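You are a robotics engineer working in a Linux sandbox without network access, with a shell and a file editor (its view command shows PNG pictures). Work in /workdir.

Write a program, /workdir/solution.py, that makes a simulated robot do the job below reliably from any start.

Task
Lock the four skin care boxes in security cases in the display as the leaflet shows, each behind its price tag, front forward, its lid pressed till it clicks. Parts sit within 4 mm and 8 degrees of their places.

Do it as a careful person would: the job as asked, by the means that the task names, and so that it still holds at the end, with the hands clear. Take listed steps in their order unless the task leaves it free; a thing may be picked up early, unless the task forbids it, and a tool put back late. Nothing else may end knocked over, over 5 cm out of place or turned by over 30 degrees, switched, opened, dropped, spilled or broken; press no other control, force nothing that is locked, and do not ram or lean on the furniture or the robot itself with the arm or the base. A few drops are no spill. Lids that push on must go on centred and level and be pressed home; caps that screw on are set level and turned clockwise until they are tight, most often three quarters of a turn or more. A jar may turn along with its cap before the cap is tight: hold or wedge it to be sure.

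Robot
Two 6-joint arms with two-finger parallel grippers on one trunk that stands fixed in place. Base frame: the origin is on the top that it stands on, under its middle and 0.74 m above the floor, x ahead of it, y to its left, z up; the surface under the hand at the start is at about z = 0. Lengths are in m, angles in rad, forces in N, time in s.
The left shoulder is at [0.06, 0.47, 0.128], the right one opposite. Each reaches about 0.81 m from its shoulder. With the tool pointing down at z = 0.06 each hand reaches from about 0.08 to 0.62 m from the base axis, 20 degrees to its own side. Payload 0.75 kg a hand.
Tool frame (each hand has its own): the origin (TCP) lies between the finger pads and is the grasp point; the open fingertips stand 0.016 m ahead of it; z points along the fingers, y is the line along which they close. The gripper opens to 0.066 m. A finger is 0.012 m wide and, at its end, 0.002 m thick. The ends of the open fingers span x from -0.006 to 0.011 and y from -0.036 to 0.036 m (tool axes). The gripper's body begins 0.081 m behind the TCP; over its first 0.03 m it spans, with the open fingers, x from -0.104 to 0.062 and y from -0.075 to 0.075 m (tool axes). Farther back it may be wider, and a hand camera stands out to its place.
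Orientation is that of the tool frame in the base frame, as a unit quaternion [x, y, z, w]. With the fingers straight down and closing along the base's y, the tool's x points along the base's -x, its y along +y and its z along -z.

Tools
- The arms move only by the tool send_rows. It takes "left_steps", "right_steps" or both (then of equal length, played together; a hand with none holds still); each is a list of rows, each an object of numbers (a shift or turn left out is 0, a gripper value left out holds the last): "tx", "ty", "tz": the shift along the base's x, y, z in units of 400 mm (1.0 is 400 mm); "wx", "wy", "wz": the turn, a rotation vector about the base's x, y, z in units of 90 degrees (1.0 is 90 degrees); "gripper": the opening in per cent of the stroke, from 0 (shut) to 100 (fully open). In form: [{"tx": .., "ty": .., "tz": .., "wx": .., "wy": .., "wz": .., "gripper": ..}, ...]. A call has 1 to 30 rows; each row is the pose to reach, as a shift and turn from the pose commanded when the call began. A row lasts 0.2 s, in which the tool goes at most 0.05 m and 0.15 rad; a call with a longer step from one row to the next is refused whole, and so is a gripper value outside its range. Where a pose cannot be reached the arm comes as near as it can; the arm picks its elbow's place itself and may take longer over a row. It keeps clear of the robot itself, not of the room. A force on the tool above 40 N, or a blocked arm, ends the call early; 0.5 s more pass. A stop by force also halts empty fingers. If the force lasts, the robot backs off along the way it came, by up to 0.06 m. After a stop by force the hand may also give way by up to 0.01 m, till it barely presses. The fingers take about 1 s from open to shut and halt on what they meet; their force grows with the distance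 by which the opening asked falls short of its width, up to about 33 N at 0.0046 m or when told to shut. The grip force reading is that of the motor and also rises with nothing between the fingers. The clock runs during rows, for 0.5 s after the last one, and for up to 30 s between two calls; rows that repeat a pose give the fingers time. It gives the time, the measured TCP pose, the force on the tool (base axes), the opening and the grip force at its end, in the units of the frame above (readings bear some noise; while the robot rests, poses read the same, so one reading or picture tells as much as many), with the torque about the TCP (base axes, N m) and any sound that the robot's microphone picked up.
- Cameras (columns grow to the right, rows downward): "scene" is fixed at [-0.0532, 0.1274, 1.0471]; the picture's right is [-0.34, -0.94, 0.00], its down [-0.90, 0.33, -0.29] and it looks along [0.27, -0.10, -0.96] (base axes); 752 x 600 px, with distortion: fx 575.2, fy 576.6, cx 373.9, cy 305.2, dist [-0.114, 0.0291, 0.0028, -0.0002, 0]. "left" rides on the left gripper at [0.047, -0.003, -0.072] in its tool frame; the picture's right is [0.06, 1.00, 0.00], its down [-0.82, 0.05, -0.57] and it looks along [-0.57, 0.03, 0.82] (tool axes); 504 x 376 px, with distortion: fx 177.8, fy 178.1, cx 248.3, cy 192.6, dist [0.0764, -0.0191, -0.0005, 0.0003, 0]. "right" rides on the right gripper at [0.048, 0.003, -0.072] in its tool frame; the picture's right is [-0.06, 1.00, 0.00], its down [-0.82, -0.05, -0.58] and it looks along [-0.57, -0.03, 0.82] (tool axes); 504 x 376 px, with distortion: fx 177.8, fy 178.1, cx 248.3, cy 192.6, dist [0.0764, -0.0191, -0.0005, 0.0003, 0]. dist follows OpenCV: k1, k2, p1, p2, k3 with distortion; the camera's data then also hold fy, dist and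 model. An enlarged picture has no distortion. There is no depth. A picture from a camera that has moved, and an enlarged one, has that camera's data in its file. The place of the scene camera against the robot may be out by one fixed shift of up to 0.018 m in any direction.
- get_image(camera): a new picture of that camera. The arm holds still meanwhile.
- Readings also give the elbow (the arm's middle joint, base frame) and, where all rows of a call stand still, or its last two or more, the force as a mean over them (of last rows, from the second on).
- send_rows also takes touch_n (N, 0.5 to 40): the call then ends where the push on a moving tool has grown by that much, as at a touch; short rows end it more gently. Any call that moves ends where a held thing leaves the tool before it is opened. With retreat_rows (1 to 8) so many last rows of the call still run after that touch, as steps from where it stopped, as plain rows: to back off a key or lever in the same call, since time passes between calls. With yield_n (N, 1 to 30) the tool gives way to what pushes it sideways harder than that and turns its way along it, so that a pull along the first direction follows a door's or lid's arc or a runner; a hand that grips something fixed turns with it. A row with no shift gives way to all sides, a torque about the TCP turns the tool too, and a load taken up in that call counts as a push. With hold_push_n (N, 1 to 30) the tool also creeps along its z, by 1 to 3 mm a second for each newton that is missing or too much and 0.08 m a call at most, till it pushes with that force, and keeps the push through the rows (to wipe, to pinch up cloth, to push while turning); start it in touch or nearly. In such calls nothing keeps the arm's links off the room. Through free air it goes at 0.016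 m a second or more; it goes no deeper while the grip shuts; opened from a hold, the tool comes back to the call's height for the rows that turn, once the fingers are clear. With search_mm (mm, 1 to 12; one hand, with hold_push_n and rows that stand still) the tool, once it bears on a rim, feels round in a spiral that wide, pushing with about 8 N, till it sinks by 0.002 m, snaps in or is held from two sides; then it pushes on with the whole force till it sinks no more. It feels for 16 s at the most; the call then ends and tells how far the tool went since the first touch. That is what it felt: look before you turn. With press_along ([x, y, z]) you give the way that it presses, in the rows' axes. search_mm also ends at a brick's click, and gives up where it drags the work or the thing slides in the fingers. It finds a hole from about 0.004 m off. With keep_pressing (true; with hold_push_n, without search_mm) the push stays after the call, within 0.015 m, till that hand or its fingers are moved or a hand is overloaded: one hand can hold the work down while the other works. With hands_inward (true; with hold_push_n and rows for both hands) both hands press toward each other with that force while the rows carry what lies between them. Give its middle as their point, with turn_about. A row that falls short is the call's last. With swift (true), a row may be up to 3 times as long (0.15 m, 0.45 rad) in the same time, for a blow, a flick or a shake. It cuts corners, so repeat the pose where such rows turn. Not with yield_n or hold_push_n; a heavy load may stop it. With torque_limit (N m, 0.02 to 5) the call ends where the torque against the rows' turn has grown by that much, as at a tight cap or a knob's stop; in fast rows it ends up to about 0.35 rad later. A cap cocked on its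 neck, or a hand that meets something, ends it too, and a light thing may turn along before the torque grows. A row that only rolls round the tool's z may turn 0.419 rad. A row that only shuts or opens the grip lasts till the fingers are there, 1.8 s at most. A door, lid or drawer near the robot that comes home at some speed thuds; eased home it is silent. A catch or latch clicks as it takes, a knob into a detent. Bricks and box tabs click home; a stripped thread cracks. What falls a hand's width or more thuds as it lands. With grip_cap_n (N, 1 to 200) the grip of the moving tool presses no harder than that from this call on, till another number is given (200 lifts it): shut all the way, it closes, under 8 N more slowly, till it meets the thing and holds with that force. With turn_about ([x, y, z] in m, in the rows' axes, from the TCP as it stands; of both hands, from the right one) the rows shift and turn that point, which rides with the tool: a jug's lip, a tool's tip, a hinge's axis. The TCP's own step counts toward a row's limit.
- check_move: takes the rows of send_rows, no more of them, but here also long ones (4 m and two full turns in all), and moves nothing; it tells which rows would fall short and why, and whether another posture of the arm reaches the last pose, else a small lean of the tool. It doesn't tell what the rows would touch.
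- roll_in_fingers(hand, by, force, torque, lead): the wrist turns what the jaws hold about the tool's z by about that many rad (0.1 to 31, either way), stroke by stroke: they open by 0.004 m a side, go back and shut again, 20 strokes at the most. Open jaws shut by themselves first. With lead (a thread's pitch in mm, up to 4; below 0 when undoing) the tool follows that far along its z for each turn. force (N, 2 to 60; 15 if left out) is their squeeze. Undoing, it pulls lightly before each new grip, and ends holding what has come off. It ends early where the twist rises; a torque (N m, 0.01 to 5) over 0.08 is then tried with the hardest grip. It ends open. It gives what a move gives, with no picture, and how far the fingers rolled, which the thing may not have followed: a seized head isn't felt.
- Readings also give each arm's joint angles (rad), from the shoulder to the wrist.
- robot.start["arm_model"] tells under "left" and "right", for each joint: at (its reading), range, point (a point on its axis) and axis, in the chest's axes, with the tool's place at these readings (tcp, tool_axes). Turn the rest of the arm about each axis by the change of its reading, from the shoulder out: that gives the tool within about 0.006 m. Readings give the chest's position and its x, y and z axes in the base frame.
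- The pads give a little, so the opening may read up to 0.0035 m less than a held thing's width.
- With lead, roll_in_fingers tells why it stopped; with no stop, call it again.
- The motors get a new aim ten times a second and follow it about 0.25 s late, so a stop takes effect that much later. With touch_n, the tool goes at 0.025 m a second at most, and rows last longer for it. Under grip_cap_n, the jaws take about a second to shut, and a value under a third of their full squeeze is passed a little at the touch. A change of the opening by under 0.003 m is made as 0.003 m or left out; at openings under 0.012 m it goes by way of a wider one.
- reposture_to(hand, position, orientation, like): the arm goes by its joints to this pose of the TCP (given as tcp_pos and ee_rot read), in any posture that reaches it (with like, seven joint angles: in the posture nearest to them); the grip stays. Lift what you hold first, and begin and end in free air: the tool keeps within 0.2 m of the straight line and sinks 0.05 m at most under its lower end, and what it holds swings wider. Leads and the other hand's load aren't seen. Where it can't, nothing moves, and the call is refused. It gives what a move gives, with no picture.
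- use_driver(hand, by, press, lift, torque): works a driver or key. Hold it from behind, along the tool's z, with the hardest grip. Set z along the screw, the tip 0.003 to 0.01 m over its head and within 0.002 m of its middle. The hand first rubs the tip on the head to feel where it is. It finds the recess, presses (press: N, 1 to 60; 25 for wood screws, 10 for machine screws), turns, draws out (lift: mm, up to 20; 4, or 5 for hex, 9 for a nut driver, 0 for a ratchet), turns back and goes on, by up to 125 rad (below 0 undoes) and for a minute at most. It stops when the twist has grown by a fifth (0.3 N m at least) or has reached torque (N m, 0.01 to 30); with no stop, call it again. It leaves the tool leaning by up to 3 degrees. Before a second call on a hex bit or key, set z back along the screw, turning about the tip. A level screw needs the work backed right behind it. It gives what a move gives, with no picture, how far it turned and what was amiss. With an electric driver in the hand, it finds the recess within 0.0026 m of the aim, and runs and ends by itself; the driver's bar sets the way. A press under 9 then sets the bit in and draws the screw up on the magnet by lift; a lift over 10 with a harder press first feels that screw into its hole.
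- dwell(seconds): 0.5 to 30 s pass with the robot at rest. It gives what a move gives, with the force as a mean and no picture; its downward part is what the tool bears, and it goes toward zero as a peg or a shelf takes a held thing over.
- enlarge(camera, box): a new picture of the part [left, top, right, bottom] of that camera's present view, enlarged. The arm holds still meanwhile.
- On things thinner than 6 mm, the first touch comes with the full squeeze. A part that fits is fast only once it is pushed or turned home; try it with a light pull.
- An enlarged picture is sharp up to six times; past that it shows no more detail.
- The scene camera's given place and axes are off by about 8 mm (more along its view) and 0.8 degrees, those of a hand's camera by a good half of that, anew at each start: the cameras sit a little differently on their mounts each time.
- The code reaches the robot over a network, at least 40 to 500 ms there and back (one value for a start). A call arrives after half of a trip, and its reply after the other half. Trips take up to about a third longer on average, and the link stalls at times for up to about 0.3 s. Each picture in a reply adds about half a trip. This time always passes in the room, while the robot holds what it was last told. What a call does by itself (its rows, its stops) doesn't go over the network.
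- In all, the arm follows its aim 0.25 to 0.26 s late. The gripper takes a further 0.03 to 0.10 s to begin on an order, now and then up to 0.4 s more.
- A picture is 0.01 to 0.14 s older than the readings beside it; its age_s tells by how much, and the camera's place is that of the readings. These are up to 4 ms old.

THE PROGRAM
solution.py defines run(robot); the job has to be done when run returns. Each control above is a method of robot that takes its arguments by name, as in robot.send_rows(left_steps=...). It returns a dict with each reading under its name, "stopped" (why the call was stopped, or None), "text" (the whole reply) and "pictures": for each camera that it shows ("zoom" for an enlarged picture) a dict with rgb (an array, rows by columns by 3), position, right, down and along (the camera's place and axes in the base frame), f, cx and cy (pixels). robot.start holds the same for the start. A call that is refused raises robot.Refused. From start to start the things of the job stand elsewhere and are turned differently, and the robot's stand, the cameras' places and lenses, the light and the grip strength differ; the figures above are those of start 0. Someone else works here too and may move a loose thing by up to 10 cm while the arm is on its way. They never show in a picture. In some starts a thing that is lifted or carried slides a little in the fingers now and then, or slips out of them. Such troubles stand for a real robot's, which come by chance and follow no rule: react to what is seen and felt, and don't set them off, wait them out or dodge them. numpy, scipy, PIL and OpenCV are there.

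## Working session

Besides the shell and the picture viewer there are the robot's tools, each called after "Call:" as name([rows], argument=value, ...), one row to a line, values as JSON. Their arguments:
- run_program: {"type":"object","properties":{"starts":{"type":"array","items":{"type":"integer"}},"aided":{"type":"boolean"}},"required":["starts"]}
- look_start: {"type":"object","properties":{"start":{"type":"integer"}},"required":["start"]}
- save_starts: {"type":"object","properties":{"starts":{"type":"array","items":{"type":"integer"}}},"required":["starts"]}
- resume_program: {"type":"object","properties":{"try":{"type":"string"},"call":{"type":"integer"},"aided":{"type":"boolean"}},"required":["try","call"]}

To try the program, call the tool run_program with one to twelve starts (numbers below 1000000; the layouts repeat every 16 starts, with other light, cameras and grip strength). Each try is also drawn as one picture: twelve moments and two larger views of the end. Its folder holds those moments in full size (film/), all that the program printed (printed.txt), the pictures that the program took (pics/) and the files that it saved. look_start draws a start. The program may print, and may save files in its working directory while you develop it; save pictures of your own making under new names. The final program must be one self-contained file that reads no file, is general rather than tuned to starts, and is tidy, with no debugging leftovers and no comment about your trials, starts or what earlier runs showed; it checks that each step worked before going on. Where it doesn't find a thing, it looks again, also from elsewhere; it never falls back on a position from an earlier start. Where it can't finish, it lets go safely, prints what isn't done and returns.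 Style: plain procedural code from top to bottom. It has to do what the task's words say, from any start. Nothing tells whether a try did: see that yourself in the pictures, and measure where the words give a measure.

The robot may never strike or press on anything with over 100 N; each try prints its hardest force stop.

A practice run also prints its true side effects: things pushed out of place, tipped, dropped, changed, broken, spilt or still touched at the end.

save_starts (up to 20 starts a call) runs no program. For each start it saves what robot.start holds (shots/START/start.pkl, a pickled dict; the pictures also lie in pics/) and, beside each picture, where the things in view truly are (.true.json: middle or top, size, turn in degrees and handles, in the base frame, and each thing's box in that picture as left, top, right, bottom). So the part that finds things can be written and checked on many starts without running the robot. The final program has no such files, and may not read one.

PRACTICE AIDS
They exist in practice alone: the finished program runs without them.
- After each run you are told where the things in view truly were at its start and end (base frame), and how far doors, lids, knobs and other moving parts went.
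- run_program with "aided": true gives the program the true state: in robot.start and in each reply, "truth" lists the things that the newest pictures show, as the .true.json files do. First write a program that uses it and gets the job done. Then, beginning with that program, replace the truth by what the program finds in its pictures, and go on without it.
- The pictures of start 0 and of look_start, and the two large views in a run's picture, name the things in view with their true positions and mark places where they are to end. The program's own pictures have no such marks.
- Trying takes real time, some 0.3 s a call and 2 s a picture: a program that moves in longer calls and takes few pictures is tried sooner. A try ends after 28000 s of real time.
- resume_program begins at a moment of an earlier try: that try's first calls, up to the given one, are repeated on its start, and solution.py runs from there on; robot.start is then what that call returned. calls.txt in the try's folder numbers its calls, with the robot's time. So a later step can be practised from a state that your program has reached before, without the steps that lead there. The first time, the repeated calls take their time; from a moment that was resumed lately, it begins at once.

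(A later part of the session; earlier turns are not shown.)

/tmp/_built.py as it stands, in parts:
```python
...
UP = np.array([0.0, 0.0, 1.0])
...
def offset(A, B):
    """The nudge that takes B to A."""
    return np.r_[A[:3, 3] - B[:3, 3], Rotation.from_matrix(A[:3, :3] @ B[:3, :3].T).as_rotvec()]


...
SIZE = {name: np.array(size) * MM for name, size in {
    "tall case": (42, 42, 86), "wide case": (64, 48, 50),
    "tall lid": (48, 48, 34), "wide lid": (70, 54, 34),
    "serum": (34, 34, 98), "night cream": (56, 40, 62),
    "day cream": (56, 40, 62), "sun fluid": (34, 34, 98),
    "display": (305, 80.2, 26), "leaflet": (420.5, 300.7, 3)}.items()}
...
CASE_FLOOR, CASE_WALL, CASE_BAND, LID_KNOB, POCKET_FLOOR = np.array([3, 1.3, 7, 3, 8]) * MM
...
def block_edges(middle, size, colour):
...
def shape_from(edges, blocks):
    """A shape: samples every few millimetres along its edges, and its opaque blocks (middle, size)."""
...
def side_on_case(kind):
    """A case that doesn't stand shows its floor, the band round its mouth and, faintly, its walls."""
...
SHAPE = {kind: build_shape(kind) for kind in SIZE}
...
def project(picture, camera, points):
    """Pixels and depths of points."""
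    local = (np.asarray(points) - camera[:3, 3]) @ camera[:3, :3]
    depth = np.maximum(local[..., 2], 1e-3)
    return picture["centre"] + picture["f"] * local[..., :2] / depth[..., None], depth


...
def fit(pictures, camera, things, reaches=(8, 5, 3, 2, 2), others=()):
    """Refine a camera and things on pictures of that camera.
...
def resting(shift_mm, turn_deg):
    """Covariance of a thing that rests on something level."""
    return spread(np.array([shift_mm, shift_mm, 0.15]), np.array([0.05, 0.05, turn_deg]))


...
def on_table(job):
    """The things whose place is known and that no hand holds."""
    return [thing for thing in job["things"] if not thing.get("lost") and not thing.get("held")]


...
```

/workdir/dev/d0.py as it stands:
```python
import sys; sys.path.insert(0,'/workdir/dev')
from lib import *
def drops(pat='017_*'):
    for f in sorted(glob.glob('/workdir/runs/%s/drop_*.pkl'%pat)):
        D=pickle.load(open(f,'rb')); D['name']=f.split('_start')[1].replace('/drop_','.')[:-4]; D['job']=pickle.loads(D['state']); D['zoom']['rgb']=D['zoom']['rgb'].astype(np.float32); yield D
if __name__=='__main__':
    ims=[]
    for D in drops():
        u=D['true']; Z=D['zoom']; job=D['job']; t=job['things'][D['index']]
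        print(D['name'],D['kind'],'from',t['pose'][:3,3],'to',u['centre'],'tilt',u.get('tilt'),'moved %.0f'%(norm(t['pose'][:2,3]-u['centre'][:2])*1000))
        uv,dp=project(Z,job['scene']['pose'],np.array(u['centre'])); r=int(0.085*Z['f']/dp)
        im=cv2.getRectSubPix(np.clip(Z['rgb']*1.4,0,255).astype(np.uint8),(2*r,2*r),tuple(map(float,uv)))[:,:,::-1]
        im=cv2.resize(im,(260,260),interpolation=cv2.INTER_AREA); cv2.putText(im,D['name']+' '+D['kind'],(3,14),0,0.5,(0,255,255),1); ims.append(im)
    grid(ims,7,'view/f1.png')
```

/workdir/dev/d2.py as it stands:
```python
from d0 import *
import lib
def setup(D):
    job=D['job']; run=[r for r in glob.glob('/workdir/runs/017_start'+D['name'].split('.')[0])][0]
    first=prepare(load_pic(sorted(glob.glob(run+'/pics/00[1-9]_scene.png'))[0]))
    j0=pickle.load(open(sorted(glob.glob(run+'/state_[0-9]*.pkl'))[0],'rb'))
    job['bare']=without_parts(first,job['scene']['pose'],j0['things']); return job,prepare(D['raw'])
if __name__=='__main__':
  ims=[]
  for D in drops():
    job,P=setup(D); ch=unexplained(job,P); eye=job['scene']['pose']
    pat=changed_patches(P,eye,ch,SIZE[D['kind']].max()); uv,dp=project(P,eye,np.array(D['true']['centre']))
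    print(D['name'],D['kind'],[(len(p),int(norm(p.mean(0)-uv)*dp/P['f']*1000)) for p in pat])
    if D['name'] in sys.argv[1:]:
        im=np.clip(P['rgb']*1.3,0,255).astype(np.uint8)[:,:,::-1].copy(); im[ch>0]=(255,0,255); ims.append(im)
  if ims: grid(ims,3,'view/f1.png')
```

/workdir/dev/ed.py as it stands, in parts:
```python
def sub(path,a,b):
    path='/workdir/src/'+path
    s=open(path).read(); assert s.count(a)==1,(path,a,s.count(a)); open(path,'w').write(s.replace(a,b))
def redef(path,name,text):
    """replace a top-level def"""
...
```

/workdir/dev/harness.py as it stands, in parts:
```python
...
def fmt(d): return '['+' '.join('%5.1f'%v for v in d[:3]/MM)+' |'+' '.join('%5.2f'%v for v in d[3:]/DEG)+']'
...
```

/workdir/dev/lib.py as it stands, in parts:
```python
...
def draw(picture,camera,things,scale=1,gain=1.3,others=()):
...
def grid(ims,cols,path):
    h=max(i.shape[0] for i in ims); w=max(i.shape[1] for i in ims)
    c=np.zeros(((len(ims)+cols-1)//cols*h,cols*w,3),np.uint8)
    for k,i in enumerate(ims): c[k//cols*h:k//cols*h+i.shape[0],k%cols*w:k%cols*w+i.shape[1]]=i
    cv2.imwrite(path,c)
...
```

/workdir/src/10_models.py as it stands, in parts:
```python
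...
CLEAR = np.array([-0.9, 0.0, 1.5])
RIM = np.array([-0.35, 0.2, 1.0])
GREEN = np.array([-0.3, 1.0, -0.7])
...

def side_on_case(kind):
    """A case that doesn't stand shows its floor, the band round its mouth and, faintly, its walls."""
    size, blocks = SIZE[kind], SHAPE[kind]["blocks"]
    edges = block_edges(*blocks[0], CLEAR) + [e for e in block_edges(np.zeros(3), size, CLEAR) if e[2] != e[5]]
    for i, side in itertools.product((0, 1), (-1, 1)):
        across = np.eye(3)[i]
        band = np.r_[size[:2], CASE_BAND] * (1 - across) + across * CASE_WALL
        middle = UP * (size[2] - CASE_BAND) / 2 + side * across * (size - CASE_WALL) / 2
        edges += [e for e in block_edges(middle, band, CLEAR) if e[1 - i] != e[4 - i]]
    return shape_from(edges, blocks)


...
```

View /workdir/view/f1.png

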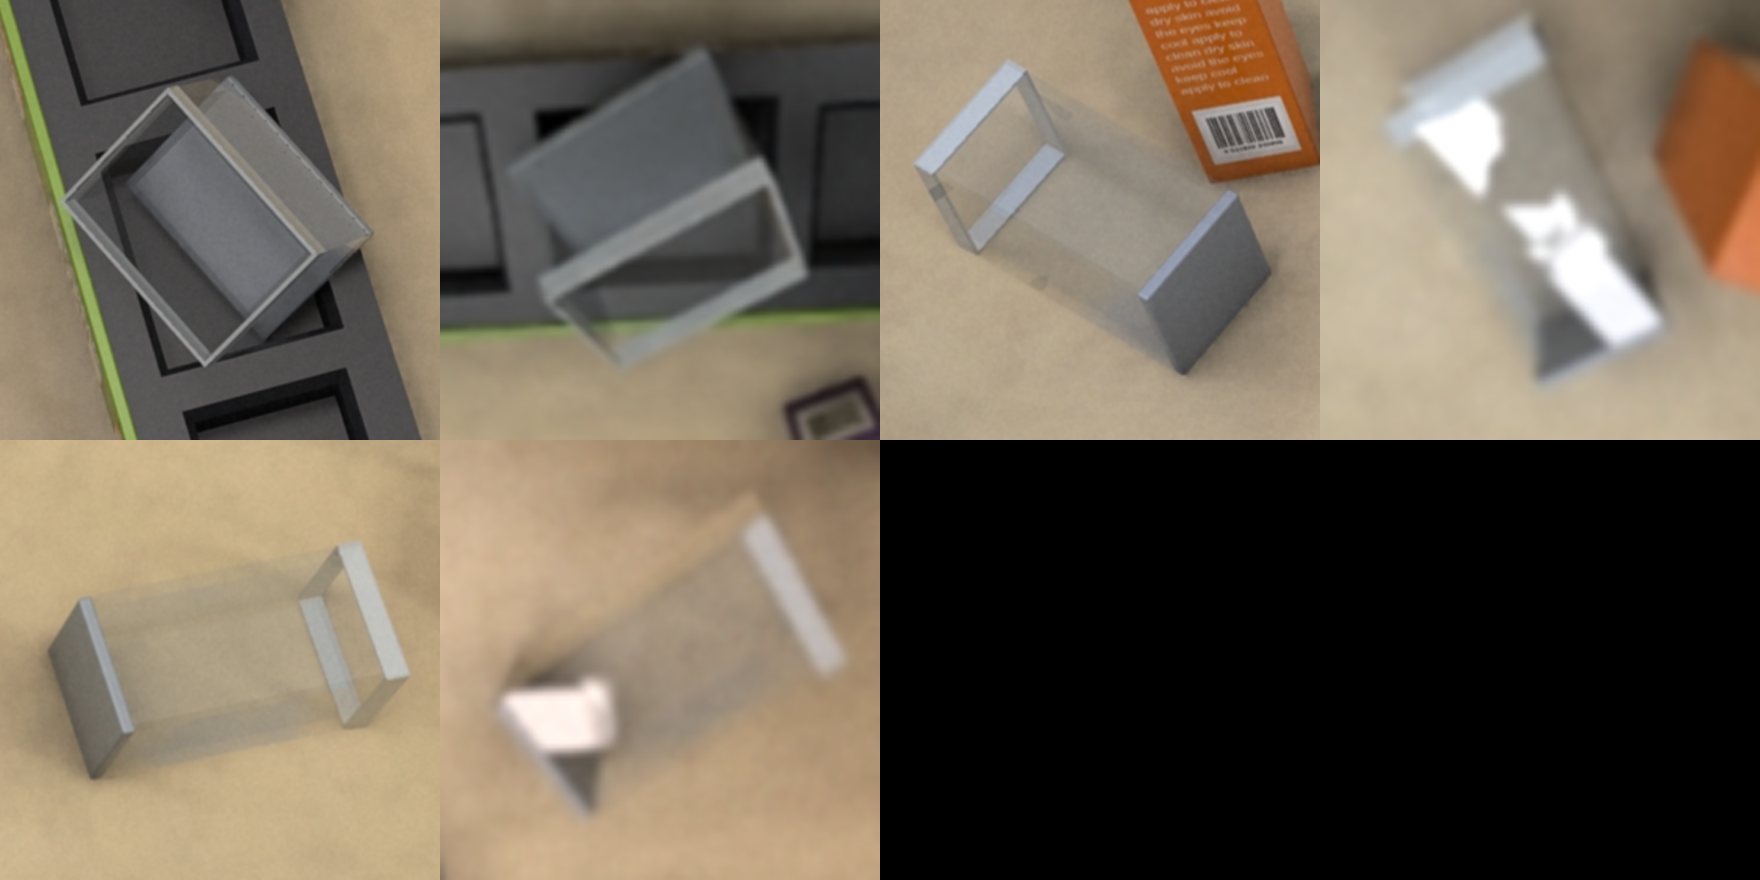

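```bash
cd /workdir && cp -r src /tmp/src_v3 && cat dev/ed.py && cat > /tmp/e1.py <<'EOF'
import sys; sys.path.insert(0,'/workdir/dev')
from ed import *
sub('10_models','RIM = np.array','GREY = np.array([-1.0, 0.0, 1.25])\nRIM = np.array')
redef('10_models','side_on_case','''def side_on_case(kind):
    """A case that is seen from the side shows only its floor and the band round its mouth."""
    size, blocks = SIZE[kind], SHAPE[kind]["blocks"]
    edges = block_edges(*blocks[0], GREY)
    for i, side in itertools.product((0, 1), (-1, 1)):
        across = np.eye(3)[i]
        band = np.r_[size[:2], CASE_BAND] * (1 - across) + across * CASE_WALL
        middle = UP * (size[2] - CASE_BAND) / 2 + side * across * (size - CASE_WALL) / 2
        edges += [e for e in block_edges(middle, band, GREY) if e[1 - i] != e[4 - i]]
    return shape_from(edges, blocks)
''')
EOF
python /tmp/e1.py; cat > dev/d5.py <<'EOF'
from d2 import *
ims=[]
for D in drops():
    if D['name'] not in ('46.2','47.0','44.1'): continue
    job,P=setup(D); eye=job['scene']['pose']; kind=D['kind']; Z=D['zoom']; c=np.array(D['true']['centre'])
    b=pickle.load(open('/tmp/case_%s.pkl'%D['name'],'rb'))
    views=[(Z,job['scene'])]+([(D['hand']['picture'],D['hand']['eye'])] if D['hand'] else [])
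    for Q,cam in views:
        cam,(n,)=fit([Q],cam,[dict(b,cov=b['cov']+resting(3,3))],(8,5,3,2,2),on_table(job)); e=cam['pose']
        print(D['name'],n['support'],n['seen'],fmt(offset(n['pose'],b['pose'])))
        uv,dp=project(Q,e,c); r=int(0.065*Q['f']/dp); s=1 if Q is Z else 4
        im=draw(Q,e,[n],s,1.3,on_table(job))
        ims.append(cv2.resize(cv2.getRectSubPix(im,(2*r*s,2*r*s),tuple(map(float,uv*s))),(300,300),interpolation=cv2.INTER_CUBIC))
grid(ims,6,'view/f1.png')
EOF
python dev/d5.py
```

```text
def sub(path,a,b):
    path='/workdir/src/'+path
    s=open(path).read(); assert s.count(a)==1,(path,a,s.count(a)); open(path,'w').write(s.replace(a,b))
def redef(path,name,text):
    """replace a top-level def"""
    import re
    path='/workdir/src/'+path; s=open(path).read()
    m=re.search(r'^def %s\(.*?(?=^\S|\Z)'%name,s,re.S|re.M) if False else None
    a=s.index('def %s('%name); assert a==0 or s[a-1]=='\n'
    m=re.search(r'\n\n\n(?=\S)|\Z',s[a:]); b=a+m.start()
    open(path,'w').write(s[:a]+text.strip('\n')+('\n' if b==len(s) else '')+s[b:] if text else s[:a]+s[b:].lstrip('\n'))
44.1 0.9752154659792923 80.69548527032953 [ -0.0  -0.1   0.1 |-0.02  0.02  0.00]
44.1 0.8145958522305841 90.34953806715238 [  0.6   0.3  -0.7 |-0.02  0.03 -0.47]
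46.2 0.5547667278506889 164.0 [  0.0   0.0  -0.0 |-0.01  0.01 -0.00]
46.2 0.38532969445262566 71.98987390906723 [ -1.2   2.0   0.0 | 0.01  0.00 -0.65]
47.0 0.5353310603986893 153.14125074287512 [ -0.0  -0.1  -0.0 | 0.03  0.03 -0.07]
47.0 0.4606186710108002 71.80033418921114 [ -0.2  -0.5   0.0 |-0.01 -0.00 -0.03]Traceback (most recent call last):
  File "/tmp/e1.py", line 3, in <module>
    sub('10_models','RIM = np.array','GREY = np.array([-1.0, 0.0, 1.25])\nRIM = np.array')
    ~~~^^^^^^^^^^^^^^^^^^^^^^^^^^^^^^^^^^^^^^^^^^^^^^^^^^^^^^^^^^^^^^^^^^^^^^^^^^^^^^^^^^^
  File "/workdir/dev/ed.py", line 3, in sub
    s=open(path).read(); assert s.count(a)==1,(path,a,s.count(a)); open(path,'w').write(s.replace(a,b))
      ~~~~^^^^^^
FileNotFoundError: [Errno 2] No such file or directory: '/workdir/src/10_models'
```

View /workdir/view/f1.png

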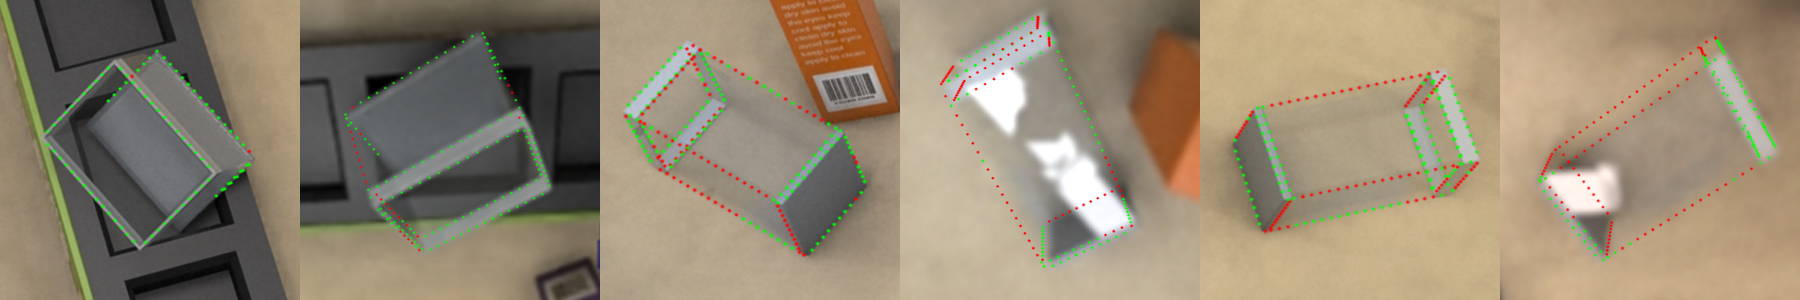

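```bash
cd /workdir && sed -i "s#path='/workdir/src/'+path#path='/workdir/src/'+path.replace('.py','')+'.py'#" dev/ed.py && python /tmp/e1.py && python dev/d5.py
```

```text
44.1 0.9752154659792923 80.69548527032953 [ -0.0  -0.1   0.1 |-0.02  0.02  0.00]
44.1 0.7831299891052652 77.50197429642411 [  0.7   0.2  -0.4 |-0.01  0.02 -0.52]
46.2 0.725222567782376 122.0 [  0.3  -0.1   0.0 |-0.02  0.00 -0.32]
46.2 0.456995227581639 47.05767972316177 [  0.4   1.6   0.0 | 0.01 -0.00 -0.54]
47.0 0.733937276148303 111.15215471162207 [ -0.0   0.1   0.0 | 0.04  0.03  0.03]
47.0 0.6609894733365033 47.39708331400816 [ -0.1  -0.4   0.0 |-0.00 -0.00 -0.04]
```

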